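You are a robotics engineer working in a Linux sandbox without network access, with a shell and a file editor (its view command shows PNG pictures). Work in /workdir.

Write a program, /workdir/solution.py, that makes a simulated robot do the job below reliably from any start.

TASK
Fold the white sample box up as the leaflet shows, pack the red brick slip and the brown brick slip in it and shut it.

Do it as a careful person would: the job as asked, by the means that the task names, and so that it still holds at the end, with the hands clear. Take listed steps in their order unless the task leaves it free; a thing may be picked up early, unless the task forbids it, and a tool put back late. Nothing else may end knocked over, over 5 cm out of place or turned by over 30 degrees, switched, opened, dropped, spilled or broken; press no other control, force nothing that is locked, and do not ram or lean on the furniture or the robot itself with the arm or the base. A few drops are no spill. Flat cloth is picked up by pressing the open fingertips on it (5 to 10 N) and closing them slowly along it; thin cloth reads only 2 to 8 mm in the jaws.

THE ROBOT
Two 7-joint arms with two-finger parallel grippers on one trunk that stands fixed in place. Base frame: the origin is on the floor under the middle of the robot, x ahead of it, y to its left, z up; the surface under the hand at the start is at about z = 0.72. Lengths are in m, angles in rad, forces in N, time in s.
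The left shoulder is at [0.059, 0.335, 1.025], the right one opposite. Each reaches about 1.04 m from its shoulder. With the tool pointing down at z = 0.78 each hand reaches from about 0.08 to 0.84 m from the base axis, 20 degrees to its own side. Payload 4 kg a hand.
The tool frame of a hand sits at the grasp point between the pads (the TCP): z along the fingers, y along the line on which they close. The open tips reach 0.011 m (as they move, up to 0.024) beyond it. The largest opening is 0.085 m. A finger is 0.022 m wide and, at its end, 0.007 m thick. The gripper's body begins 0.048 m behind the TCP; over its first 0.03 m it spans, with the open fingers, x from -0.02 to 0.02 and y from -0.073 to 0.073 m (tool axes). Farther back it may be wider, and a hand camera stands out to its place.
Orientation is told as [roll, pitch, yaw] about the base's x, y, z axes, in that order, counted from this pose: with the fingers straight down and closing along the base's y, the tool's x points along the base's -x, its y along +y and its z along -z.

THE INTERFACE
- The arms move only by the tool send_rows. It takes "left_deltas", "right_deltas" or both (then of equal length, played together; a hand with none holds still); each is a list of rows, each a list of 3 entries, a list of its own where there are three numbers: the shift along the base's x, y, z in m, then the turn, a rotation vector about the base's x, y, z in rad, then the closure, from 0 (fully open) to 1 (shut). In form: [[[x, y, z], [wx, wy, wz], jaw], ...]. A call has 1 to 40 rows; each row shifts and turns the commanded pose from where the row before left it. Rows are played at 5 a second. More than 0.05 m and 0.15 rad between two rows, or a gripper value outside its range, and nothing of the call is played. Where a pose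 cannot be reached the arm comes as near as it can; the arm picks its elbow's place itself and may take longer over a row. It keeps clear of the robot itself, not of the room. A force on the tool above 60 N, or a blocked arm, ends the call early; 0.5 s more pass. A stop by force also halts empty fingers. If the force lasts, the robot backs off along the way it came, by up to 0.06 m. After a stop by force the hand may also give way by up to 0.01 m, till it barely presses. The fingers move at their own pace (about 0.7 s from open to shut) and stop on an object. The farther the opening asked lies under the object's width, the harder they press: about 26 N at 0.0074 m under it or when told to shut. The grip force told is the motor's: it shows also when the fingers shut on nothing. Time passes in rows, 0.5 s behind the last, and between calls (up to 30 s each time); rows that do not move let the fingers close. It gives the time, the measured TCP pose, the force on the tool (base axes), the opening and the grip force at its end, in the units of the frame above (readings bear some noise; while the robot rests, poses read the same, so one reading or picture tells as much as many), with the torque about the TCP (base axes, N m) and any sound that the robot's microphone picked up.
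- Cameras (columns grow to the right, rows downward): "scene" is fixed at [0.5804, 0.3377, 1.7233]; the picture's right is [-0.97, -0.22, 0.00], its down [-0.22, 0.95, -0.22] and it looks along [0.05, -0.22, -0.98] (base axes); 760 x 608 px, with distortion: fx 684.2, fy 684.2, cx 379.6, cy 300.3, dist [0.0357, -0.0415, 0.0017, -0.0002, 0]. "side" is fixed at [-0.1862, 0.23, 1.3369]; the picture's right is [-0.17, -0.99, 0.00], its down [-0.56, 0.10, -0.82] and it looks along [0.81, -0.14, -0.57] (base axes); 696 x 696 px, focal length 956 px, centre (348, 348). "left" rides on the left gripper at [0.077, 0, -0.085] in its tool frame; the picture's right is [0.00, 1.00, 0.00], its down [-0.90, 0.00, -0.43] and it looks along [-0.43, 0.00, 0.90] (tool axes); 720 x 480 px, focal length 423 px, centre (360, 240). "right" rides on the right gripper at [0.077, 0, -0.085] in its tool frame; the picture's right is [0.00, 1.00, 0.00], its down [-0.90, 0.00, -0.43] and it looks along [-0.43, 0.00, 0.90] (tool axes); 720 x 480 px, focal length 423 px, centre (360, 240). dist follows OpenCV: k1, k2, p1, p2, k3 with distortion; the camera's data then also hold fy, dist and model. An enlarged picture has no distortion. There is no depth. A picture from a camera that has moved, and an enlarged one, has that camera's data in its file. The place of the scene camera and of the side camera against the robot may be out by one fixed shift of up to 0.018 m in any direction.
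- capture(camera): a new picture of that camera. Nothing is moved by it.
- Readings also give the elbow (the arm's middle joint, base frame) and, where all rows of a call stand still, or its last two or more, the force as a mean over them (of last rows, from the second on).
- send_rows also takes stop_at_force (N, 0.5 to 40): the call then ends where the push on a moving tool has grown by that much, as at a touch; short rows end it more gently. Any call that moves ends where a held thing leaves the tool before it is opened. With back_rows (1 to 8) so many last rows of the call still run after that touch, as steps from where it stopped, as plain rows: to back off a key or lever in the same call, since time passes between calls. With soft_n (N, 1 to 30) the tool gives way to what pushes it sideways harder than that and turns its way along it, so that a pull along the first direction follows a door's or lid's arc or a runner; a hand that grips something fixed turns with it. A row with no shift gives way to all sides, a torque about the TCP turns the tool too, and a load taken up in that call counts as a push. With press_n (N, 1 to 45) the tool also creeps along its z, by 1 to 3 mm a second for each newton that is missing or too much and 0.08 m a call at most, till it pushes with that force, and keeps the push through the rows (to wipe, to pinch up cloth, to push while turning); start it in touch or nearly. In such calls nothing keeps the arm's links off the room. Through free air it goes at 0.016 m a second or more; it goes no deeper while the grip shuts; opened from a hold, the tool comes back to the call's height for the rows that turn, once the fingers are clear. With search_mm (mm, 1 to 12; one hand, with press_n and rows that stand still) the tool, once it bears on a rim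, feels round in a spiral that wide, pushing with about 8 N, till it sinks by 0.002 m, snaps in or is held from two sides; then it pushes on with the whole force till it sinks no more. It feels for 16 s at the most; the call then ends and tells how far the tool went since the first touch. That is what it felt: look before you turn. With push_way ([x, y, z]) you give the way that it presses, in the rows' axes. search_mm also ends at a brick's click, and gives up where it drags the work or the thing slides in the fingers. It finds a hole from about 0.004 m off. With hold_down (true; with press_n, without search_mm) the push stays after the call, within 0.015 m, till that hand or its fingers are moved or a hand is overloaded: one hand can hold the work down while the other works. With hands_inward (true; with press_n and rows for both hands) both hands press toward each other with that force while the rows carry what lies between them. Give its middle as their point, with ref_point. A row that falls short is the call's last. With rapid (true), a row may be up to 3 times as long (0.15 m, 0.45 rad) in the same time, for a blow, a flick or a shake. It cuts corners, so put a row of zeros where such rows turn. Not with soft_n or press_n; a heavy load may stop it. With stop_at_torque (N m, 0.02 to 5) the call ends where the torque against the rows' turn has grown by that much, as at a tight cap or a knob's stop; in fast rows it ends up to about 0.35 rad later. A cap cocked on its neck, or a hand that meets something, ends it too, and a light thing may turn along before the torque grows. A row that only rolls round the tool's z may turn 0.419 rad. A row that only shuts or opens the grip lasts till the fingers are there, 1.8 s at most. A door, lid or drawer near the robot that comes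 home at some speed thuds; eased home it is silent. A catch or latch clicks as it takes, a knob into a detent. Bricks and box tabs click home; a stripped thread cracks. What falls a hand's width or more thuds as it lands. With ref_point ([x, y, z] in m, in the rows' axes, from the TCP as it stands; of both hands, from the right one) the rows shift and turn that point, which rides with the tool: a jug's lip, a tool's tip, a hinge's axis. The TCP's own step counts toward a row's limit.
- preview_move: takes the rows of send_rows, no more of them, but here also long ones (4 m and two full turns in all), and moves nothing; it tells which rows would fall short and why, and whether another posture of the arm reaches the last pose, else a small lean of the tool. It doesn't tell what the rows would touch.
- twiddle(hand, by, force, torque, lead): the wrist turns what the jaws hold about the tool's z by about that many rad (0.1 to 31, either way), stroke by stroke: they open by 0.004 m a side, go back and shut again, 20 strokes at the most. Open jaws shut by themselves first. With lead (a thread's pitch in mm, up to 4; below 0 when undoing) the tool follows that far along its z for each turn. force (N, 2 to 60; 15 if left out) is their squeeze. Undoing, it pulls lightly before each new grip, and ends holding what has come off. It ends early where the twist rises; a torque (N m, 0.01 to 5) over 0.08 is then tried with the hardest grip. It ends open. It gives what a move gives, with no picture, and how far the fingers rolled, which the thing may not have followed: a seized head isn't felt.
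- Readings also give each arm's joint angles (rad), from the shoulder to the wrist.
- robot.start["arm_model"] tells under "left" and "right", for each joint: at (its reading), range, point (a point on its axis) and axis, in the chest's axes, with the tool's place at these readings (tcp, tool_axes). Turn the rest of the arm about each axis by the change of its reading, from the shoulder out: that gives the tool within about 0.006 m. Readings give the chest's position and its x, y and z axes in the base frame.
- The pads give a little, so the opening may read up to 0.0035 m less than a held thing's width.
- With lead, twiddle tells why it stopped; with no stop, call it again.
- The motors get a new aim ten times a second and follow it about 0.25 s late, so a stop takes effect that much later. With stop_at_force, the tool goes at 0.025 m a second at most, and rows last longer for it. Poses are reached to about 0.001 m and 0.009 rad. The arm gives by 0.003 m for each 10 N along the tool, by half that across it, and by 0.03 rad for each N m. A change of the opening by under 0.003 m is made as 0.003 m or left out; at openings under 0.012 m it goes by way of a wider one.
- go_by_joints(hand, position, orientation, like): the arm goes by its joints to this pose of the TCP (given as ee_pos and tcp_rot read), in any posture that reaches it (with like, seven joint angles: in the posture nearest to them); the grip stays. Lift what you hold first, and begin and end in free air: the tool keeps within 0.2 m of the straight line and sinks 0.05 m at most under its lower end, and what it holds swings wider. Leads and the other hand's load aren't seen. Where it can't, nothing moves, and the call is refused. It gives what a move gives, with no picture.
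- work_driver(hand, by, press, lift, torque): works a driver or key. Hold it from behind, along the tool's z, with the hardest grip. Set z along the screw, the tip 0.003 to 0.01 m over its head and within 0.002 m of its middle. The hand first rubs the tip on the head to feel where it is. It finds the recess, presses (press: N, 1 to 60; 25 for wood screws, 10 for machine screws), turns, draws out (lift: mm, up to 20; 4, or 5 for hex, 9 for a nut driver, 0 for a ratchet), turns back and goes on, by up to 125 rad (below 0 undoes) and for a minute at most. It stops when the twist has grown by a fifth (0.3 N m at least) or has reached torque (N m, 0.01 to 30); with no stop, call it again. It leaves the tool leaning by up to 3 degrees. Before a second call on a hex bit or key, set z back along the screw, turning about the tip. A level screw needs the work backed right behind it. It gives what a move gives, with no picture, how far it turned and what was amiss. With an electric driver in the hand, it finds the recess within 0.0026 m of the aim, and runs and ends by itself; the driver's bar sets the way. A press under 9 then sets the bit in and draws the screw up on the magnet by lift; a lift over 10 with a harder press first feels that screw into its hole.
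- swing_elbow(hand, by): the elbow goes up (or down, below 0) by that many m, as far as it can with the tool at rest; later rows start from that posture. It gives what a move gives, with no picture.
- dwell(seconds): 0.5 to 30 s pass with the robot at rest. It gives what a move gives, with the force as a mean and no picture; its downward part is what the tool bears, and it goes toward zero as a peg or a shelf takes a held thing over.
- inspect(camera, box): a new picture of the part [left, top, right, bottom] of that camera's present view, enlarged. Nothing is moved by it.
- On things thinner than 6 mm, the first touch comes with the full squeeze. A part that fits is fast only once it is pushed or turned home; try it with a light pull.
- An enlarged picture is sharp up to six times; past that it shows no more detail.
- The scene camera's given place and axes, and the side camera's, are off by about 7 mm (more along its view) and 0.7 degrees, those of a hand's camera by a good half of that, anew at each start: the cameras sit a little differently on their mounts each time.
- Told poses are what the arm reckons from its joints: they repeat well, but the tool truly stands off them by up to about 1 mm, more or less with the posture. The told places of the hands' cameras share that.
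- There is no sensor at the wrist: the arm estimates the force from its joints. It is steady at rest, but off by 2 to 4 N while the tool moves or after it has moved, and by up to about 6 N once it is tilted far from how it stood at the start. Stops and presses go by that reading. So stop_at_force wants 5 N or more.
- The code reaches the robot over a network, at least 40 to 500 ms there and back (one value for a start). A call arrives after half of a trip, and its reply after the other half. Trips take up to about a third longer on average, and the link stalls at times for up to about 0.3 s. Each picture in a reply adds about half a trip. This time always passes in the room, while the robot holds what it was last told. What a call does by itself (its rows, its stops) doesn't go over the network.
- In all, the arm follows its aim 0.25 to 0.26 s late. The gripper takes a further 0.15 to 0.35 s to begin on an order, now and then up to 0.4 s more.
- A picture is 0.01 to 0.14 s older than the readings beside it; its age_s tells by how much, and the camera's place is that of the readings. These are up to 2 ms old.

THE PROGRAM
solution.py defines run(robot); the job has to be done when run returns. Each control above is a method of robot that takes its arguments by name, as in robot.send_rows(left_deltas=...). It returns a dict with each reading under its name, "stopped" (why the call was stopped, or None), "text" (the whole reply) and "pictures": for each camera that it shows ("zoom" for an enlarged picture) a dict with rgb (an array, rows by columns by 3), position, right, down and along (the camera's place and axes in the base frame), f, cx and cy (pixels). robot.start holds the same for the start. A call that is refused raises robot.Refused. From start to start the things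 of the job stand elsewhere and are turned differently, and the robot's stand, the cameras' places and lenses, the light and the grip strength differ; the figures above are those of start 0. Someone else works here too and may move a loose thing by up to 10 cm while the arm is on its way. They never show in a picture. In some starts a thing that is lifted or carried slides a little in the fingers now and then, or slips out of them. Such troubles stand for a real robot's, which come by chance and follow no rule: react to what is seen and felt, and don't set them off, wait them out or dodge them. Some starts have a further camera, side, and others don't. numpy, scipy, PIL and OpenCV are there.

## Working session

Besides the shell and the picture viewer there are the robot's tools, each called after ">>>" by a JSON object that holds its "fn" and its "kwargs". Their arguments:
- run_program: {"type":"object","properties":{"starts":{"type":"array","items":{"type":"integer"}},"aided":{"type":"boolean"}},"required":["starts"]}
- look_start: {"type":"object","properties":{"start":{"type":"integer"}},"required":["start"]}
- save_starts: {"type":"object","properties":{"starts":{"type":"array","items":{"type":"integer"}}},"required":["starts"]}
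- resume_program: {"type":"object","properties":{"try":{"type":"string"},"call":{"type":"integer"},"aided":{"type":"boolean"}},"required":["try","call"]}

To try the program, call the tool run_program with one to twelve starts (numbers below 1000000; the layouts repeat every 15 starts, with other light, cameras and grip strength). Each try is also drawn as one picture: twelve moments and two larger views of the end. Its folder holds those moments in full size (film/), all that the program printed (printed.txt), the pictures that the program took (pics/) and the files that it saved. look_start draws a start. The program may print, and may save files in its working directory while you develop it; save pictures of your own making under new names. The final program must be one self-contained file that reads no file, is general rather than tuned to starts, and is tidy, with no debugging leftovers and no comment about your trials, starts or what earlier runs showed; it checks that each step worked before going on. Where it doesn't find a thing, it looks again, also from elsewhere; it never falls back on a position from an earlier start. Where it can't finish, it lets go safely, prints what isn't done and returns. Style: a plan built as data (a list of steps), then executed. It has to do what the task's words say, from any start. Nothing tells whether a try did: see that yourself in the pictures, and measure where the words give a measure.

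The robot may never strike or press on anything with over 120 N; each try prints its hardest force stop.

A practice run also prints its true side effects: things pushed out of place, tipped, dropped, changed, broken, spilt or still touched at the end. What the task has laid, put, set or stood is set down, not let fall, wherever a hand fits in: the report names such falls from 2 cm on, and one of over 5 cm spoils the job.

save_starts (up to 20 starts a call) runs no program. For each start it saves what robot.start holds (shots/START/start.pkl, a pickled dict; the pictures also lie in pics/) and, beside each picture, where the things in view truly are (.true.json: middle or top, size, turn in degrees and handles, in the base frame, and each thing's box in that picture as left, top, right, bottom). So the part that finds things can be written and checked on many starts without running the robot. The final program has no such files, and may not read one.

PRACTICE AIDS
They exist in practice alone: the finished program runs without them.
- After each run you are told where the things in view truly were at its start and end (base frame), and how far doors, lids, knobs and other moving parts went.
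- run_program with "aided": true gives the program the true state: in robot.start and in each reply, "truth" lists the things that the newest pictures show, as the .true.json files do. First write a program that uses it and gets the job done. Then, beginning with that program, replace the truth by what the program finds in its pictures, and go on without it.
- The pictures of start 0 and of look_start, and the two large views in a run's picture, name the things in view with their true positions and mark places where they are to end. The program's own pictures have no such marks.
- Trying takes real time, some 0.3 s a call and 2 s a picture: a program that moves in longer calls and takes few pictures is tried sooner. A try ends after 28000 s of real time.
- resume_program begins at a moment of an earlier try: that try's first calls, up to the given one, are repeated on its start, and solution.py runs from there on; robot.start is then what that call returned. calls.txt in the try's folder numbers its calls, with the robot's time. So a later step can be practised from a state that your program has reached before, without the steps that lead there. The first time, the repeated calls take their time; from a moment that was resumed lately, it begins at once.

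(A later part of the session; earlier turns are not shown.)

```bash
cd /workdir; cat dev/plan.py dev/see.py
```

```text
# ---------------------------------------------------------------- room for the arms
# Balls that cover a hand, as x, y, z from the TCP and radius; those off the middle in y move with the jaws.

SHOULDERS = {"left": vec(59, 335, 1025), "right": vec(59, -335, 1025)}
UPPER_ARM, FOREARM, WRIST = 421.0, 314.0, 309.5
FINGER_BALLS = [(0, 4, 12, 12), (0, 6, -6, 13), (0, 16, -26, 17), (0, 34, -44, 17), (0, 48, -62, 17)]
BODY_BALLS = [(0, 0, -62, 30), (0, 0, -95, 44), (0, 0, -135, 46), (0, 0, -180, 48), (0, 0, -225, 48), (0, 0, -268, 50),
              (0, 0, -310, 54), (80, 0, -90, 27), (55, 0, -108, 18), (56, 26, -165, 26), (56, -26, -165, 26),
              (-50, 0, -105, 22), (-50, 0, -125, 22)]
BALLS = np.array([(x, s * y, z, r) for x, y, z, r in FINGER_BALLS for s in (1, -1)] + BODY_BALLS, float)
SPREAD = np.array([s * k for k in (0.5, 0.5, 0.45, 0.28, 0.12) for s in (1, -1)] + [0] * len(BODY_BALLS))
WRIST_BALL = 2 * len(FINGER_BALLS) + 6
RADII = np.r_[BALLS[:, 3], [50] * 4]


def posture(hand, poses):
    """For each pose: the centres of the balls that cover hand and forearm, and the arm's ease there (below 0: none).

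    An arm lacks ease near the ends of its joints, and where the upper arm stands upright or the wrist is straight.
    """
    axes, tcp = tool_axes(poses), tcp_of(poses)
    along = axes[..., 2]
    wrist = tcp - WRIST * along
    line = wrist - SHOULDERS[hand]
    span = np.linalg.norm(line, axis=-1, keepdims=True)
    ahead = np.clip((span ** 2 + UPPER_ARM ** 2 - FOREARM ** 2) / (2 * span), 0, UPPER_ARM)
    rise = unit(UP - unit(line) * unit(line)[..., 2:])
    elbow = SHOULDERS[hand] + unit(line) * ahead + rise * np.sqrt(UPPER_ARM ** 2 - ahead ** 2)
    forearm, knuckle = unit(wrist - elbow), np.cross(unit(line), rise)
    hinge = np.cross(along, forearm)
    pitch = (hinge * knuckle).sum(-1, keepdims=True)
    bend = np.degrees(np.arctan2(pitch[..., 0], (forearm * along).sum(-1)))
    hinge = hinge * np.sign(pitch) + 0.25 * knuckle
    roll = np.degrees(np.arctan2((hinge * axes[..., 0]).sum(-1), (hinge * axes[..., 1]).sum(-1)))
    twist = poses[..., 5] - np.degrees(np.arctan2(line[..., 1], line[..., 0]))
    stoop = np.degrees(np.arccos(unit(line)[..., 2]) - np.arccos(ahead[..., 0] / UPPER_ARM))
    limits = [(712 - span[..., 0]) / 2, span[..., 0] - 330, 104 - bend, 158 - abs(roll), 165 - abs(twist), 1.5 * (stoop - 6)]
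    ease = np.min(limits + [np.maximum(bend / 1.4, 0.1)], 0)
    local = BALLS[:, :3] + SPREAD[:, None] * vec(0, 1, 0) * poses[..., None, 6:7]
    balls = tcp[..., None, :] + np.einsum("...ij,...kj->...ki", axes, local)
    arm = wrist[..., None, :] + (elbow - wrist)[..., None, :] * vec(0.2, 0.45, 0.7, 1)[:, None]
    return np.concatenate([balls, arm], -2), ease


def distances(a, b):
    """Between all points of a and all of b, over their last but one axes."""
    squares = (a * a).sum(-1)[..., :, None] + (b * b).sum(-1)[..., None, :] - 2 * a @ np.swapaxes(b, -1, -2)
    return np.sqrt(np.maximum(squares, 0))


def room_between(balls, others):
    return (distances(balls, others) - RADII[:, None] - RADII).min((-1, -2))


def room_from(points, balls, skip=0):
    if not len(points):
        return np.full(balls.shape[:-2], 999.0)
    return (distances(balls[..., skip:, :], points).min(-1) - RADII[skip:]).min(-1)


def in_sight(poses, points):
    """For each pose: the share of the points that the hand's camera has in its picture, clear of the fingers."""
    x, y, z = np.moveaxis((points - tcp_of(poses)[:, None]) @ tool_axes(poses) - (77, 0, -85), -1, 0)
    right, down = abs(y / (0.9 * z - 0.43 * x)), (-0.9 * x - 0.43 * z) / (0.9 * z - 0.43 * x)
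    return ((right < 0.8) & (-0.53 < down) & (down < np.where(right > 0.22, 0.25, 0.04))).mean(1)


def stances(leans, yaws, gap=0.0):
    """Poses without a place, for all leans and all yaws and their full turns."""
    yaws = [wrap(yaw) + more for yaw in yaws for more in (-360, 0, 360) if abs(wrap(yaw) + more) < 215]
    return np.array([(0, 0, 0, lean[0], lean[1], yaw, gap) for lean in leans for yaw in yaws], float)


def leans_around(sizes, count=12):
    return [size * heading(a) for size in sizes for a in (np.arange(count) * 360.0 / count if size else [0.0])]


# ---------------------------------------------------------------- seeing

class Camera:
    """How far a camera is out on its mount (degrees and mm, in its axes), and how it shows card and table."""

    def __init__(self, doubt):
        self.error, self.doubt, self.hues = np.zeros(6), np.repeat(doubt, 3), None


class View:
    def __init__(self, camera, picture, balls=()):
        self.camera = camera
        self.mount = np.array([picture[key] for key in ("right", "down", "along")]), 1000 * vec(*picture["position"])
        self.focal, self.centre = vec(picture["f"], picture.get("fy", picture["f"])), vec(picture["cx"], picture["cy"]) - 0.5
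        self.dist = np.zeros(5) if picture.get("dist") is None else picture["dist"]
        light = np.log(cv2.GaussianBlur(np.float32(picture["rgb"][..., :3]), (0, 0), 0.8) + 4)
        self.hue, self.light = light[..., 0] - light[..., 2], light.mean(-1)
        self.hue[self.covered(np.reshape(balls, (-1, 4))) | (self.light < np.percentile(self.light, 90) - 2)] = np.nan

    def covered(self, balls):
        """The pixels behind these balls."""
        height, width = self.hue.shape
        pixels = np.stack(np.meshgrid(np.arange(1.5, width, 4), np.arange(1.5, height, 4)), -1)
        rays = unit(np.dstack([(pixels - self.centre) / self.focal, np.ones(pixels.shape[:2])])) @ self.axes
        lines = balls[:, :3] - self.eye
        spans = (lines ** 2).sum(1) - balls[:, 3] ** 2
        mask = (rays @ lines[spans > 0].T > np.sqrt(spans[spans > 0])).any(-1)
        return cv2.resize(np.uint8(mask), (width, height), interpolation=cv2.INTER_NEAREST) > 0

    @property
    def axes(self):
        return turn(self.camera.error[:3], 1) @ self.mount[0]

    @property
    def eye(self):
        return self.mount[1] + self.camera.error[3:] @ self.mount[0]

    @property
    def tan(self):
        """For each pixel: 0 on card, 1 on the table, more on the slips, not a number where the robot is."""
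        card, table = self.camera.hues
        return (self.hue - np.float32(card)) / np.float32(table - card)

    def project(self, points):
        seen = (points - self.eye) @ self.axes.T
        x, y = np.moveaxis(np.clip(seen[..., :2] / np.maximum(seen[..., 2:], 1), -50, 50), -1, 0)
        k1, k2, p1, p2, k3 = self.dist
        r = np.minimum(x * x + y * y, 1)
        gain = 1 + r * (k1 + r * (k2 + r * k3))
        bent = [x * gain + 2 * p1 * x * y + p2 * (r + 2 * x * x), y * gain + 2 * p2 * x * y + p1 * (r + 2 * y * y)]
        return self.centre + self.focal * np.stack(bent, -1)

    def shadow(self, points):
        """Where points seem to lie on the table."""
        return self.eye + (points - self.eye) * (TABLE - self.eye[2]) / (points[..., 2:] - self.eye[2])


def sample(image, pixels):
    return cv2.remap(image, np.float32(pixels), None, cv2.INTER_LINEAR, borderValue=np.nan)


class Grid:
    """Square cells on the table around a point."""

    def __init__(self, centre, reach, cell):
        self.cell, self.half = cell, int(reach / cell)
        self.corner = centre[:2] - self.half * cell
        x, y = np.meshgrid(*(self.corner[:, None] + cell * np.arange(2 * self.half + 1)))
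        self.points = np.stack([x, y, np.full_like(x, TABLE)], -1)

    def index(self, points):
        return (points[..., :2] - self.corner) / self.cell

    def filled(self, solids):
        mask = np.zeros(self.points.shape[:2], np.uint8)
        for corners in solids:
            cv2.fillConvexPoly(mask, cv2.convexHull(np.int32(16 * self.index(corners))), 1, shift=4)
        return mask


def search(view, feature, thing, reach, yaws, cell, band=4):
    """Slides and turns a thing's silhouette to where a feature drops most from inside to outside of it."""
    size = max(np.linalg.norm(view.shadow(corners) - thing.origin, axis=1).max() for corners in thing.solids())
    stencil, field = Grid(thing.origin, 1.15 * size + 3 * band * cell, cell), Grid(thing.origin, reach + 1.15 * size, cell)
    plan = feature(field.points)
    known, plan = np.float32(np.isfinite(plan)), np.float32(np.nan_to_num(plan))
    inner = slice(field.half - int(reach / cell), field.half + int(reach / cell) + 1)
    best = (-np.inf, thing)
    for yaw in yaws:
        mask = np.float32(stencil.filled([view.shadow(corners) for corners in thing.moved(0, 0, yaw).solids()]))
        rim, score = mask - cv2.GaussianBlur(mask, (0, 0), band), 0
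        for side in (1, -1):
            kernel = np.maximum(side * rim, 0) / np.maximum(side * rim, 0).sum()
            total, weight = (cv2.filter2D(image, -1, kernel, borderType=cv2.BORDER_CONSTANT)[inner, inner] for image in (plan, known))
            score = score + side * (total + 0.5 * (1 - weight))
        place = field.points[inner, inner].reshape(-1, 3)[score.argmax()]
        best = max(best, (score.max(), thing.moved(*(place - thing.origin)[:2], yaw)), key=lambda found: found[0])
    return best


def shows(eye, points, thing, slabs):
    """Whether each sight line first meets a plain face of a thing, and neither a cut edge nor nothing."""
    nearest, met = np.full(len(points), np.inf), np.full((len(points), 2), 1e3)
    for rotation, shift, outline, thickness in slabs:
        start, way = (eye - shift) @ rotation, (points - eye) @ rotation
        normals, limits = bounds(tuple(outline), thickness)
        speed = normals @ way.T + 1e-9
        steps = (limits - normals @ start)[:, None] / speed
        enter, leave = np.where(speed < 0, steps, 0).max(0), np.where(speed > 0, steps, nearest).min(0)
        hit = enter < np.minimum(leave, nearest)
        nearest[hit], met[hit] = enter[hit], start[:2] + way[hit, :2] * enter[hit, None]
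    return np.isfinite(nearest) & thing.plain(met)


class Outline:
    """The points of some slabs of a thing where a view should show its plain faces end."""

    def __init__(self, view, thing, which=None):
        self.view, slabs = view, thing.slabs()
        rims = [(i, *rim(tuple(slabs[i][2]), slabs[i][3])) for i in which or range(len(slabs))]
        self.slab = np.concatenate([[i] * len(flat) for i, flat, _ in rims])
        self.flat = np.vstack([flat for _, flat, _ in rims])
        along = np.vstack([tangents @ slabs[i][0].T for i, _, tangents in rims])
        points = self.points(slabs)
        across = unit(np.cross(along, view.eye - points))
        probes = points + vec(-2.2, -1.3, -0.2, 0.2, 1.3, 2.2)[:, None, None] * across
        plain = shows(view.eye, probes.reshape(-1, 3), thing, slabs).reshape(6, -1)
        way = 1 * (plain[:3].all(0) & ~plain[3:5].any(0)) - (plain[3:].all(0) & ~plain[1:3].any(0))
        self.pixels, self.away = view.project(points), across * way[:, None]
        self.tangent = view.project(points + along) - self.pixels
        self.normal = unit(self.tangent[:, ::-1] * (1, -1))
        self.normal *= np.sign((self.normal * (view.project(points + self.away) - self.pixels)).sum(1, keepdims=True))
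        self.size = np.linalg.norm(points - view.eye, axis=1) / view.focal[0]
        self.keep((way != 0) & np.isfinite(sample(view.hue, self.pixels[None])[0]))

    def keep(self, which):
        for name in ("slab", "flat", "pixels", "away", "tangent", "normal", "size"):
            setattr(self, name, getattr(self, name)[which])

    def points(self, slabs):
        rotations, shifts = (np.array([slab[i] for slab in slabs])[self.slab] for i in (0, 1))
        return (rotations @ self.flat[..., None])[..., 0] + shifts

    def find(self, feature, reach):
        """For each point: how sharply a feature drops within reach of it, and how many pixels outward."""
        if not len(self.flat):
            return np.zeros((2, 0))
        span = max(int(reach / np.median(self.size)), 2)
        steps = np.arange(-span - 3, span + 4)
        lines = self.pixels[:, None] + self.normal[:, None] * steps[:, None]
        profile = np.mean([sample(feature, lines + side * self.tangent[:, None]) for side in np.linspace(-2.5, 2.5, 5)], 0)
        drop = np.nan_to_num(profile[:, :-4] + profile[:, 1:-3] - profile[:, 3:-1] - profile[:, 4:]) / 2
        drop = np.maximum(drop, 0) * (1 - 0.4 * abs(steps[2:-2]) / span)
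        peak = 1 + drop[:, 1:-1].argmax(1)
        before, top, after = (drop[np.arange(len(drop)), peak + i] for i in (-1, 0, 1))
        return top, steps[peak + 2] + np.clip((after - before) / np.maximum(2 * (2 * top - before - after), 1e-6), -1, 1)

    def misses(self, slabs):
        return ((self.view.project(self.points(slabs)) - self.pixels) * self.normal).sum(1) * self.size


def fit(views, feature, thing, reaches, cameras=(), loose=(), which=None):
    """Moves a thing, bends its loose panels and corrects the cameras till its outline lies on the edges in the views.

    Gives the thing, and how many points of its outline in view lie on an edge and how many don't.
    """
    features, loose = [feature(view) for view in views], list(loose)
    values = np.concatenate([np.zeros(3 + len(loose))] + [camera.error for camera in cameras])
    doubts = np.concatenate([[50] * 3, [4] * len(loose)] + [2 * camera.doubt for camera in cameras])

    def varied(values):
        for camera, error in zip(cameras, values[3 + len(loose):].reshape(-1, 6)):
            camera.error = error.copy()
        moved = thing.moved(*values[:3])
        return moved.folded({name: thing.angles[name] + by for name, by in zip(loose, values[3:])}) if loose else moved

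    def misses(values):
        slabs = varied(values).slabs()
        return np.concatenate([outline.misses(slabs) for outline in outlines])

    for reach in reaches:
        outlines = [Outline(view, varied(values), which) for view in views]
        count = sum(len(outline.flat) for outline in outlines)
        for outline, image in zip(outlines, features):
            drop, offset = outline.find(image, reach)
            outline.pixels += outline.normal * offset[:, None]
            outline.keep(drop > 0.27)
        values = least_squares(lambda v: np.r_[misses(v), v / doubts], values, loss="cauchy", f_scale=max(reach / 5, 0.6), max_nfev=12).x
    good = (abs(misses(values)) < 2).sum()
    return varied(values), good, count - good


def fold_to_fit(views, box, way):
    """Finds how far the panels of a way have come along it, and then how far each is off it."""
    features, which = [faces(view) for view in views], box.family(way)

    def likeness(box):
        drops = [Outline(view, box, which).find(image, 3)[0] for view, image in zip(views, features)]
        return (np.minimum(np.concatenate(drops), 0.7) - 0.2).sum()

    keys = np.array(list(way.values()), float).T
    stages = [a + (b - a) * share for a, b in zip(keys, keys[1:]) for share in np.linspace(0, 1, int(abs(b - a).sum() / 4) + 1)]
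    box = max((box.folded(dict(zip(way, stage))) for stage in stages), key=likeness)
    for name in list(way) * 2 * (len(way) > 1):
        box = max((box.folded({name: np.clip(box.angles[name] + by, min(way[name]), max(way[name]))}) for by in sorted(range(-30, 31, 3), key=abs)), key=likeness)
    return box


def faces(view):
    return -np.clip(view.tan, 0, 1.25)


def cardness(view):
    return np.clip(1 - view.tan, 0, 1)


def on_table(view, image):
    return lambda points: sample(image, view.project(points))


def guess_hues(view):
    """Of the two most common hues before the robot, card has the cooler and the table the warmer."""
    hues = on_table(view, view.hue)(Grid(vec(550, 50), 350, 5).points)
    hues = hues[np.isfinite(hues)]
    pair = np.percentile(hues, (10, 85))
    for _ in range(8):
        pair = [np.median(hues[hues < np.mean(pair)]), np.median(hues[hues >= np.mean(pair)])]
    view.camera.hues = pair


def learn_hues(view, box):
    """Takes the hue of card from within the box's outline, and that of the table from around it."""
    outline = Outline(view, box)
    card, table = (sample(view.hue, view.project(outline.points(box.slabs()) + step * outline.away)[None]) for step in (-14, 14))
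    card = np.nanmedian(card)
    view.camera.hues = card, np.median(table[table > (card + np.nanpercentile(table, 70)) / 2])


def find_box(view, box, reach, yaws):
    """Card differs from the table in hue, and from the floor beyond the table in brightness."""
    wood = view.light[view.tan > 0.6]
    bright = np.clip((view.light - (np.median(wood) if len(wood) else 0)) / 0.35, 0, 1)
    feature = on_table(view, cardness(view) * np.float32(0.4 + 0.6 * bright))
    _, box = search(view, feature, box, reach, yaws, 5)
    return search(view, feature, box, 12, range(-4, 5), 2.5)


def find_slip(view, colour, near, reach):
    tan = view.tan
    image = np.clip((tan - 1.7) / 0.5, 0, 1) if colour == "red" else np.clip((tan - 0.95) / 0.36, 0, 1.5) * (tan < 2)
    _, slip = search(view, on_table(view, image), Slip(near, 0), reach, range(-90, 90, 10), 4, 2)
    return search(view, on_table(view, image), slip, 9, range(-8, 9, 2), 1.5)


class Table:
    """What a view from above tells of the table around the flat box."""

    def __init__(self, view, box):
        self.grid = grid = Grid(vec(600, 50), 600, 3)
        tan = on_table(view, view.tan)(grid.points)
        wood = cv2.morphologyEx(np.uint8(tan > 0.62), cv2.MORPH_OPEN, np.ones((3, 3)))
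        card = cv2.dilate(grid.filled(box.solids()), np.ones((5, 5)))
        _, parts = cv2.connectedComponents(wood | card)
        wood &= parts == np.median(parts[card > 0])
        top = cv2.fillConvexPoly(0 * wood, cv2.convexHull(cv2.findNonZero(wood)), 1)
        self.inside = cv2.distanceTransform(top, cv2.DIST_L2, 5) * grid.cell
        self.other = top & ~wood & ~card & np.isfinite(tan)
        self.clear = cv2.distanceTransform(1 - (self.other & (self.inside > 9)), cv2.DIST_L2, 5) * grid.cell
        self.plan = np.where((self.inside > 6) & (card == 0), np.clip(1 - tan, 0, 1), np.nan).astype(np.float32)
        self.leaflet = self.find_leaflet(view, box)

    def read(self, image, points, beyond=0.0):
        cells = np.float32(self.grid.index(points)).reshape(len(points), -1, 2)
        return cv2.remap(image, cells, None, cv2.INTER_LINEAR, borderValue=beyond).reshape(points.shape[:-1])

    def find_leaflet(self, view, box):
        _, parts, sizes, _ = cv2.connectedComponentsWithStats(cv2.erode(self.other, np.ones((9, 9))))
        if len(sizes) < 2 or sizes[1:, 4].max() * self.grid.cell ** 2 < 8000:
            return None
        paper = self.grid.points[parts == 1 + sizes[1:, 4].argmax()]
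        nearest = paper[np.argsort(np.linalg.norm(paper - box.origin, axis=1))[:len(paper) // 3]].mean(0)
        away = nearest - box.origin
        leaflet = Leaflet(nearest, np.degrees(np.arctan2(away[1], away[0])) - 90)
        for reach, yaws, cell in ((200, range(-64, 65, 8), 10), (60, range(-12, 13, 3), 6), (24, range(-3, 4), 4)):
            _, leaflet = search(view, lambda points: self.read(self.plan, points, np.nan), leaflet, reach, yaws, cell, 3)
        return leaflet


def stages(box, way):
    return [box.folded(dict(zip(way, angles))) for angles in zip(*way.values())] or [box]


def locate(views, box, way):
    """Fits the box to the views by the panels that have not been worked on; searches around where that goes badly."""
    rest = [i for i in range(len(PANELS)) if i not in box.family(way)]
    fits = [fit(views, faces, box, (12, 6, 3), which=rest)]
    if fits[0][1] < max(2 * fits[0][2], 40):
        fits += [fit(views, faces, find_box(view, shape, 120, range(-30, 31, 6))[1], (12, 6, 3), which=rest)
                 for shape in stages(box, way) for view in views]
    return max(fits, key=lambda found: found[1] - found[2] / 3 + 15 * (found is fits[0]))


def measure(views, box, way):
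    """Fits the panels of a way, and the sides and ears for as long as the front does not lock them."""
    box = fold_to_fit(views, box, way) if way else box
    free = [name for name in PANELS if name.endswith(("side", "ear")) and box.angles["front wall"] < 80]
    return fit(views, faces, box, (5, 3, 3), loose=[name for name in PANELS if name in [*way, *free] and abs(box.angles[name]) > 3])[0]
```

```bash
cd /workdir; grep -v "^ #" runs/063_start2/log.txt | cut -c1-260
```

```text
== find the things (call 0)
SURVEY t=18 box[596,158,-73] err[-0.7,-1.2] 0.4  red[109,-259] e1 brown[199,-139] e1
  cams scene[-0.3,0.1,-1.5,-27.0,-6.2,-12.1] right[0.0,-0.1,0.1,0.2,3.9,1.8] left[-0.4,0.1,-0.4,2.9,-1.1,4.3] side[0.0,0.0,0.0,0.0,0.0,0.0]
== fold the left side up (call 11)
  share left [-140,0,2] [0,1,107] hold [25,0,10] [0,-32,-120] room 37
LOOK t=49 box[596,156,-73] err[-1.1,0.7] 0.5 ls=83+0 lfe=-37-1 lbe=-37+0 red[105,-260] e2 brown[198,-140] e1
== fold the right side up (call 24)
  share right [140,0,2] [-5,-3,-73] hold [-25,0,10] [0,32,120] room 36
LOOK t=77 box[595,158,-73] err[-1.0,-0.6] 0.3 rs=85+0 rfe=-39+0 rbe=-39+1 red[108,-258] e2 brown[200,-139] e1
== fold the right back ear in (call 37)
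  share left [117,65,11] [5,10,-73] hold [-25,-20,9] [-28,-16,30] room 36
LOOK t=106 box[594,158,-72] err[-1.4,0.4] -0.3 rbe=84+0 red[108,-259] e1 brown[199,-139] e1
== fold the right front ear in (call 48)
  share right [114,-69,11] [-15,-5,-72] hold [-25,20,6] [10,6,0] room 35
LOOK t=129 box[594,158,-72] err[-1.1,-0.0] -0.2 rfe=79+1 red[106,-258] e2 brown[198,-139] e2
== fold the left front ear in (call 59)
  share left [-117,-65,11] [-8,-2,108] hold [25,20,7] [0,-22,-90] room 41
LOOK t=152 box[594,158,-72] err[-1.3,0.1] -0.2 lfe=79+0 red[108,-259] e1 brown[198,-141] e2
== fold the left back ear in (call 70)
  share left [-114,69,11] [8,2,108] hold [25,-20,6] [0,-12,-60] room 37
LOOK t=174 box[594,158,-72] err[-1.1,0.2] -0.2 lbe=83+0 red[107,-259] e1 brown[198,-141] e2
== crease the front (call 81)
  share right [0,-167,0] [-1,0,18] hold [0,58,7] [0,22,90] room 41
LOOK t=208 box[595,158,-72] err[-1.1,1.4] 0.3 fw=20-2 wt=7-1 iw=75+2 red[105,-262] e1 brown[197,-143] e2
== roll the front over the ears and lock it (call 97)
  share right [30,-70,18] [4,-11,-72] hold [-60,-69,48] [-7,20,138] room 38
  share right [30,-70,18] [4,-11,-72] hold [-15,45,4] [12,0,90] room 42
  [105] stopped in row 10 (right hand): the held thing left the tool; the commanded pose is now the measured one
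  [110] stopped in row 4 (right hand): the held thing left the tool; the commanded pose is now the measured one
!! roll the front over the ears and lock it: the tabs did not click home
LOOK t=279 box[588,165,-69] err[-0.7,1.1] -0.2 rfe=83-3 lfe=82-5 fw=52-2 wt=22+1 red[103,-261] e1 brown[199,-147] e2
== roll the front over the ears and lock it (call 120)
  share right [30,-70,18] [2,-6,-69] hold [-60,-69,49] [-4,28,81] room 36
  share right [30,-70,18] [2,-6,-69] hold [0,45,5] [10,6,90] room 38
  [127] stopped in row 18 (right hand): the held thing left the tool; the commanded pose is now the measured one
  [133] heard: click, click
LOOK t=317 box[587,167,-68] err[-0.2,1.3] -0.4 rs=89-1 ls=89-1 rfe=90+0 lfe=90+0 fw=89-1 wt=85-17 iw=94+5 red[99,-264] e2 brown[199,-150] e2
== pack the red slip (call 137)
  choose carry left [379,-22,724,0,0,-36] [582,197,723,0,0,22]
  [145] stopped in row 6 (left hand): the force on the tool changed by as much as was asked; the commanded pose now lies on the row's line, as far along as the tool got
LOOK t=347 box[584,173,-70] err[-1.4,1.1] -0.5 wt=85-17 brown[212,-143] e2 red[-35,4] e4
== pack the brown slip (call 150)
  choose carry left [520,-72,724,0,0,40] [599,148,723,0,0,19]
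  [158] stopped in row 3 (left hand): the force on the tool changed by as much as was asked; the commanded pose now lies on the row's line, as far along as the tool got
LOOK t=367 box[584,173,-70] err[-1.1,1.0] -0.5 wt=85-17 red[-34,4] e3 brown[25,6] e4
== bring the lid within reach (call 162)
  choose draw_near right [518,151,746,0,0,-70] [338,51,746,0,0,-70]
LOOK t=386 box[406,73,-71] err[-1.3,0.6] 0.4 wt=82-14 iw=97+2 red[-34,4] e3 brown[26,8] e4
== fold the right lid wing up (call 170)
  share right [126,190,2] [-17,-7,-71] hold [-25,190,8] [0,22,120] room 36
LOOK t=411 box[405,74,-70] err[-1.2,1.1] -0.5 wt=82-14 rlw=90+0 red[-33,5] e2 brown[25,7] e4
== fold the left lid wing up (call 183)
  share left [-126,190,2] [8,4,110] hold [25,170,8] [0,-22,-60] room 36
LOOK t=436 box[405,73,-71] err[-1.7,1.6] -0.1 wt=82-14 llw=90+1 red[-33,4] e2 brown[26,6] e3
== fold the lid flap up (call 196)
  share left [0,300,2] [0,3,19] hold [0,135,5] [-10,-6,-90] room 37
LOOK t=461 box[402,71,-71] err[-2.1,1.3] 0.1 wt=82-14 lf=66+2 red[-34,8] e6 brown[26,6] e4
== crease the back wall (call 209)
  share left [-20,251,9] [-5,7,109] hold [26,-6,26] [0,-12,-60] room 35
LOOK t=484 box[402,71,-71] err[-1.7,1.3] 0.3 wt=82-14 bw=12+2 red[-29,4] e2 brown[28,4] e3
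== shut the lid (call 221)
  share left [30,258,16] [0,3,19] hold [-45,-74,44] [-29,-1,197] room 33
LOOK t=531 box[402,71,-71] err[-1.6,0.1] -0.2 rbe=90-5 lbe=90-6 wt=82-14 bw=90+0 lid=91-3 lf=89+1 red[-29,4] e2 brown[28,5] e3
!! left: []
```

```bash
cd /workdir; awk '/== roll the front/{f=1} /== pack the red/{f=0} f' runs/063_start2/log.txt | cut -c1-220; echo; for s in 1 8; do grep -v "^ #" runs/063_start$s/log.txt | grep -E "^==|^!!|LOOK|heard" | cut -c1-170; echo; done
```

```text
== roll the front over the ears and lock it (call 97)
  share right [30,-70,18] [4,-11,-72] hold [-60,-69,48] [-7,20,138] room 38
  share right [30,-70,18] [4,-11,-72] hold [-15,45,4] [12,0,90] room 42
 #98 t=214 travel:915 l[-14,46,95] F[-1,-1,2] w0 r[30,-114,137] F[0,1,-1] w58 room 90 
 #101 t=216 approach:1047 l[-15,46,17] F[-1,-1,2] w0 r[30,-114,58] F[-1,1,-1] w58  
 #102 t=218 take_hold:1085 l[-15,45,3] F[-1,-1,37] w0 r[30,-115,60] F[0,0,-1] w58  
 #103 t=222 roll_front:1295 l[-15,45,3] F[-1,0,37] w0 r[31,-50,57] F[0,-9,0] w60  rs=80 ls=79 rfe=118 lfe=114 fw=94
 #104 t=228 roll_front:1297 l[-15,45,3] F[0,1,37] w0 r[28,-57,28] F[-1,3,16] w51  rfe=89 lfe=95 fw=88 iw=98 X=596
  [105] stopped in row 10 (right hand): the held thing left the tool; the commanded pose is now the measured one
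 #106 t=233 roll_front:1301 l[-16,45,2] F[-2,-2,41] w0 r[29,-68,23] F[-1,1,7] w39  rfe=87 lfe=87 fw=79 iw=100 X=599
 #107 t=234 release:1092 l[-14,45,13] F[0,0,2] w0 r[29,-68,22] F[-1,1,7] w40  
 #108 t=238 travel:915 l[-60,-68,58] F[1,-3,4] w0 r[30,-69,22] F[-1,1,6] w40 room 27 wt=9
 #109 t=240 roll_front:1307 l[-60,-68,50] F[1,-8,49] w0 r[30,-69,21] F[-1,1,5] w40  
  [110] stopped in row 4 (right hand): the held thing left the tool; the commanded pose is now the measured one
 #111 t=245 roll_front:1312 l[-62,-66,37] F[2,1,27] w0 r[30,-77,-4] F[-4,0,8] w70  rs=89 ls=89 rfe=90 lfe=90 fw=90 wt=14 iw=137 X=593
 #112 t=258 roll_front:1311 l[-65,-71,24] F[0,1,5] w0 r[31,-73,15] F[1,-4,-0] w40  wt=23 iw=134 X=579 Y=164 A=-66
 #113 t=260 roll_front:1312 l[-64,-71,24] F[2,-1,5] w0 r[30,-75,1] F[-2,2,14] w47  X=577 Y=161 A=-68
 #114 t=269 roll_front:1311 l[-65,-71,24] F[-1,1,4] w0 r[30,-73,17] F[2,-3,3] w20  wt=26 X=581 Y=170 A=-63
 #115 t=272 roll_front:1312 l[-64,-71,25] F[-1,0,4] w0 r[31,-76,5] F[1,-5,22] w17  wt=45 iw=126
 #116 t=275 roll_front:1317 l[-58,-69,91] F[1,-1,1] w0 r[31,-79,46] F[0,0,-2] w71  rs=85 ls=83 rfe=83 lfe=82 fw=52 wt=22 iw=76 X=588 Y=165 A=-69
!! roll the front over the ears and lock it: the tabs did not click home
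 #117 t=277 let_go:1604 l[-58,-69,111] F[1,-1,3] w0 r[31,-78,110] F[1,0,-2] w71  
 #118 t=279 travel:915 l[-81,87,210] F[0,0,2] w0 r[81,-218,210] F[0,1,-1] w0 room 36 
LOOK t=279 box[588,165,-69] err[-0.7,1.1] -0.2 rfe=83-3 lfe=82-5 fw=52-2 wt=22+1 red[103,-261] e1 brown[199,-147] e2
== roll the front over the ears and lock it (call 120)
  share right [30,-70,18] [2,-6,-69] hold [-60,-69,49] [-4,28,81] room 36
  share right [30,-70,18] [2,-6,-69] hold [0,45,5] [10,6,90] room 38
 #121 t=284 travel:915 l[0,45,95] F[0,-1,3] w0 r[31,-115,136] F[-1,0,-1] w58 room 86 
 #124 t=286 approach:1047 l[0,45,17] F[1,-2,2] w0 r[30,-115,59] F[0,2,0] w58  
 #125 t=287 take_hold:1085 l[0,44,4] F[2,-2,39] w0 r[30,-115,60] F[-1,0,-0] w58  
 #126 t=292 roll_front:1295 l[0,45,4] F[2,-2,39] w0 r[31,-51,57] F[0,-8,2] w60  rfe=104 lfe=99 fw=92
  [127] stopped in row 18 (right hand): the held thing left the tool; the commanded pose is now the measured one
 #128 t=300 roll_front:1297 l[0,45,3] F[1,-2,42] w0 r[30,-65,11] F[0,1,1] w26  rfe=90 lfe=90 fw=90 wt=33 iw=119
 #129 t=303 roll_front:1301 l[0,45,3] F[1,-2,42] w0 r[32,-71,16] F[1,4,-2] w13  ls=86 wt=47 iw=123
 #130 t=304 release:1092 l[1,45,14] F[1,-2,4] w0 r[30,-71,16] F[0,0,-2] w10  wt=52
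 #131 t=307 travel:915 l[-61,-70,59] F[-1,0,4] w0 r[30,-71,17] F[1,1,-2] w9 room 26 wt=58 Y=167
 #132 t=309 roll_front:1307 l[-62,-64,45] F[2,2,34] w0 r[31,-71,16] F[1,0,-3] w9  rs=87 iw=120
  [133] heard: click, click
 #133 t=311 roll_front:1312 l[-63,-64,42] F[3,4,28] w0 r[30,-71,12] F[3,-4,25] w10  ls=89 wt=86 iw=95
 #134 t=314 roll_front:1317 l[-60,-70,94] F[-1,-2,3] w0 r[30,-71,57] F[1,0,-2] w26  
 #135 t=317 travel:915 l[-85,64,209] F[0,0,2] w0 r[95,-165,209] F[-1,0,-2] w0 room 39 
LOOK t=317 box[587,167,-68] err[-0.2,1.3] -0.4 rs=89-1 ls=89-1 rfe=90+0 lfe=90+0 fw=89-1 wt=85-17 iw=94+5 red[99,-264] e2 brown[199,-150] e2

== find the things (call 0)
== fold the left side up (call 11)
LOOK t=35 box[573,16,-76] err[-0.1,-1.7] -0.1  red[-83,-212] e2 brown[41,-254] e2
LOOK t=60 box[572,15,-76] err[-0.9,0.6] 0.2 ls=83+1 lfe=-38+1 lbe=-38+1 red[-84,-213] e2 brown[40,-255] e2
== fold the right side up (call 31)
LOOK t=90 box[571,18,-76] err[1.2,-0.6] -0.0 rs=85+0 rfe=-38+0 rbe=-38+0 red[-82,-212] e2 brown[42,-253] e2
== fold the right back ear in (call 44)
LOOK t=113 box[571,18,-76] err[0.6,-0.9] -0.1 rbe=81+1 red[-81,-212] e2 brown[43,-253] e2
== fold the right front ear in (call 55)
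LOOK t=135 box[571,18,-76] err[0.2,-1.8] -0.0 rfe=79+0 red[-81,-211] e2 brown[43,-252] e2
== fold the left front ear in (call 66)
LOOK t=169 box[571,18,-76] err[0.1,-1.8] -0.0 lfe=80+0 red[-81,-211] e2 brown[43,-252] e2
== fold the left back ear in (call 77)
LOOK t=190 box[570,18,-76] err[0.3,-0.7] -0.1 lbe=84+0 red[-81,-211] e2 brown[43,-252] e2
== crease the front (call 88)
LOOK t=224 box[570,18,-76] err[-0.3,0.5] -0.1 fw=20+13 wt=71-66 iw=7+58 red[-79,-211] e2 brown[44,-253] e2
== roll the front over the ears and lock it (call 104)
  [118] heard: click, click
LOOK t=266 box[569,20,-76] err[0.4,-0.1] -0.0 rs=89-1 ls=89-1 rfe=90+0 lfe=90+0 fw=89-1 wt=90-16 iw=89-14 red[-78,-210] e2 brown[46,-253] e1
== pack the red slip (call 122)
LOOK t=294 box[569,22,-76] err[-0.7,-0.5] -0.8 wt=90-16 iw=89-14 brown[51,-254] e4 red[-34,2] e3
== pack the brown slip (call 135)
LOOK t=316 box[569,22,-76] err[-1.1,-0.5] -0.8 wt=90-16 iw=89-14 red[-40,4] e2 brown[34,3] e5
== bring the lid within reach (call 147)
LOOK t=335 box[389,-28,-72] err[-0.6,0.3] 0.1 wt=90-16 iw=89-14 red[-38,2] e3 brown[33,2] e5
== fold the right lid wing up (call 155)
LOOK t=363 box[389,-27,-71] err[-0.3,-0.3] -0.5 wt=90-16 iw=89-14 rlw=90+0 red[-38,3] e3 brown[24,8] e6
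== fold the left lid wing up (call 168)
LOOK t=388 box[389,-28,-72] err[-1.7,0.3] -0.2 wt=90-16 iw=89-14 llw=90+2 red[-37,2] e3 brown[26,5] e5
== fold the lid flap up (call 181)
LOOK t=412 box[387,-29,-72] err[-1.4,-0.5] -0.0 wt=90-16 iw=89-14 lf=68+2 red[-38,5] e1 brown[30,1] e6
== crease the back wall (call 194)
LOOK t=434 box[387,-29,-72] err[-1.0,-0.7] -0.0 wt=90-16 iw=89-14 bw=12-1 red[-37,4] e1 brown[33,1] e6
== shut the lid (call 206)
LOOK t=471 box[387,-30,-72] err[-2.1,-0.7] -0.3 rbe=90-9 lbe=90-5 wt=90-16 iw=88-13 bw=90-15 lid=92+2 lf=88+2 red[-37,4] e1 brown[33,2] e5
== shut the lid (call 222)
LOOK t=531 box[387,-30,-72] err[1.1,0.3] -0.7 rbe=89-8 wt=90-16 iw=88-13 bw=87+7 lid=94-12 lf=85+5 red[-40,2] e2 brown[30,1] e5
!! left: []

== find the things (call 0)
== fold the left side up (call 11)
LOOK t=68 box[599,117,-68] err[0.8,-0.6] -0.2 ls=83+0 lfe=-37-2 lbe=-37+2 brown[210,-164] e1 red[50,-261] e3
== fold the right side up (call 33)
LOOK t=97 box[598,118,-69] err[0.3,-0.0] 0.6 rs=85+0 rfe=-39-1 rbe=-39+0 brown[212,-164] e1 red[53,-261] e3
== fold the right back ear in (call 46)
LOOK t=126 box[597,118,-68] err[0.3,0.1] -0.5 rbe=88+1 brown[214,-161] e2 red[54,-260] e3
== fold the right front ear in (call 57)
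LOOK t=151 box[597,118,-68] err[0.4,0.3] -0.2 rfe=80+1 brown[212,-163] e2 red[52,-261] e3
== fold the left front ear in (call 68)
LOOK t=178 box[597,118,-68] err[0.5,0.5] -0.3 lfe=76+1 brown[213,-162] e2 red[52,-261] e3
== fold the left back ear in (call 79)
LOOK t=200 box[597,118,-68] err[0.8,-0.2] -0.2 lbe=87-2 brown[212,-162] e2 red[51,-261] e2
== crease the front (call 90)
LOOK t=234 box[598,119,-68] err[1.0,1.4] -0.2 ls=80+1 fw=21-2 wt=7-2 iw=73+3 brown[212,-166] e1 red[51,-264] e2
== roll the front over the ears and lock it (call 106)
  [118] heard: click, click
LOOK t=273 box[599,121,-68] err[0.5,1.0] 0.3 rs=89-1 ls=89-1 rfe=90+0 lfe=90+0 fw=89+0 wt=80-17 iw=98-19 brown[212,-170] e1 red[50,-266] e2
== pack the red slip (call 122)
LOOK t=299 box[597,124,-69] err[0.5,0.4] 0.5 wt=80-17 iw=98-19 brown[218,-165] e1 red[-36,10] e2
== pack the brown slip (call 135)
LOOK t=320 box[597,124,-69] err[0.7,0.2] 0.6 wt=80-17 iw=98-19 red[-39,10] e2 brown[26,9] e4
== bring the lid within reach (call 147)
LOOK t=339 box[447,-37,-39] err[0.1,-0.4] 0.4 wt=77-14 iw=102-23 red[-40,8] e2 brown[28,7] e1
== fold the right lid wing up (call 155)
LOOK t=365 box[444,-35,-39] err[0.9,0.8] 0.1 wt=77-14 iw=102-23 rlw=92+1 red[-38,6] e1 brown[28,6] e2
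== fold the left lid wing up (call 168)
LOOK t=391 box[445,-35,-40] err[1.8,1.0] 0.0 wt=77-14 iw=102-23 llw=89+0 red[-37,6] e2 brown[27,4] e2
== fold the lid flap up (call 181)
LOOK t=413 box[444,-38,-40] err[0.7,0.2] 0.2 wt=77-14 iw=102-23 lf=66+1 red[-39,8] e2 brown[29,6] e1
== crease the back wall (call 194)
LOOK t=433 box[444,-38,-40] err[0.7,-0.1] 0.4 wt=77-14 iw=102-23 bw=13+0 red[-38,9] e2 brown[30,7] e1
== shut the lid (call 206)
LOOK t=465 box[443,-38,-39] err[-1.1,0.6] -0.1 lbe=90-4 wt=77-14 iw=102-23 bw=90+0 lid=91-3 lf=89+1 red[-36,9] e3 brown[33,6] e1
!! left: []
```

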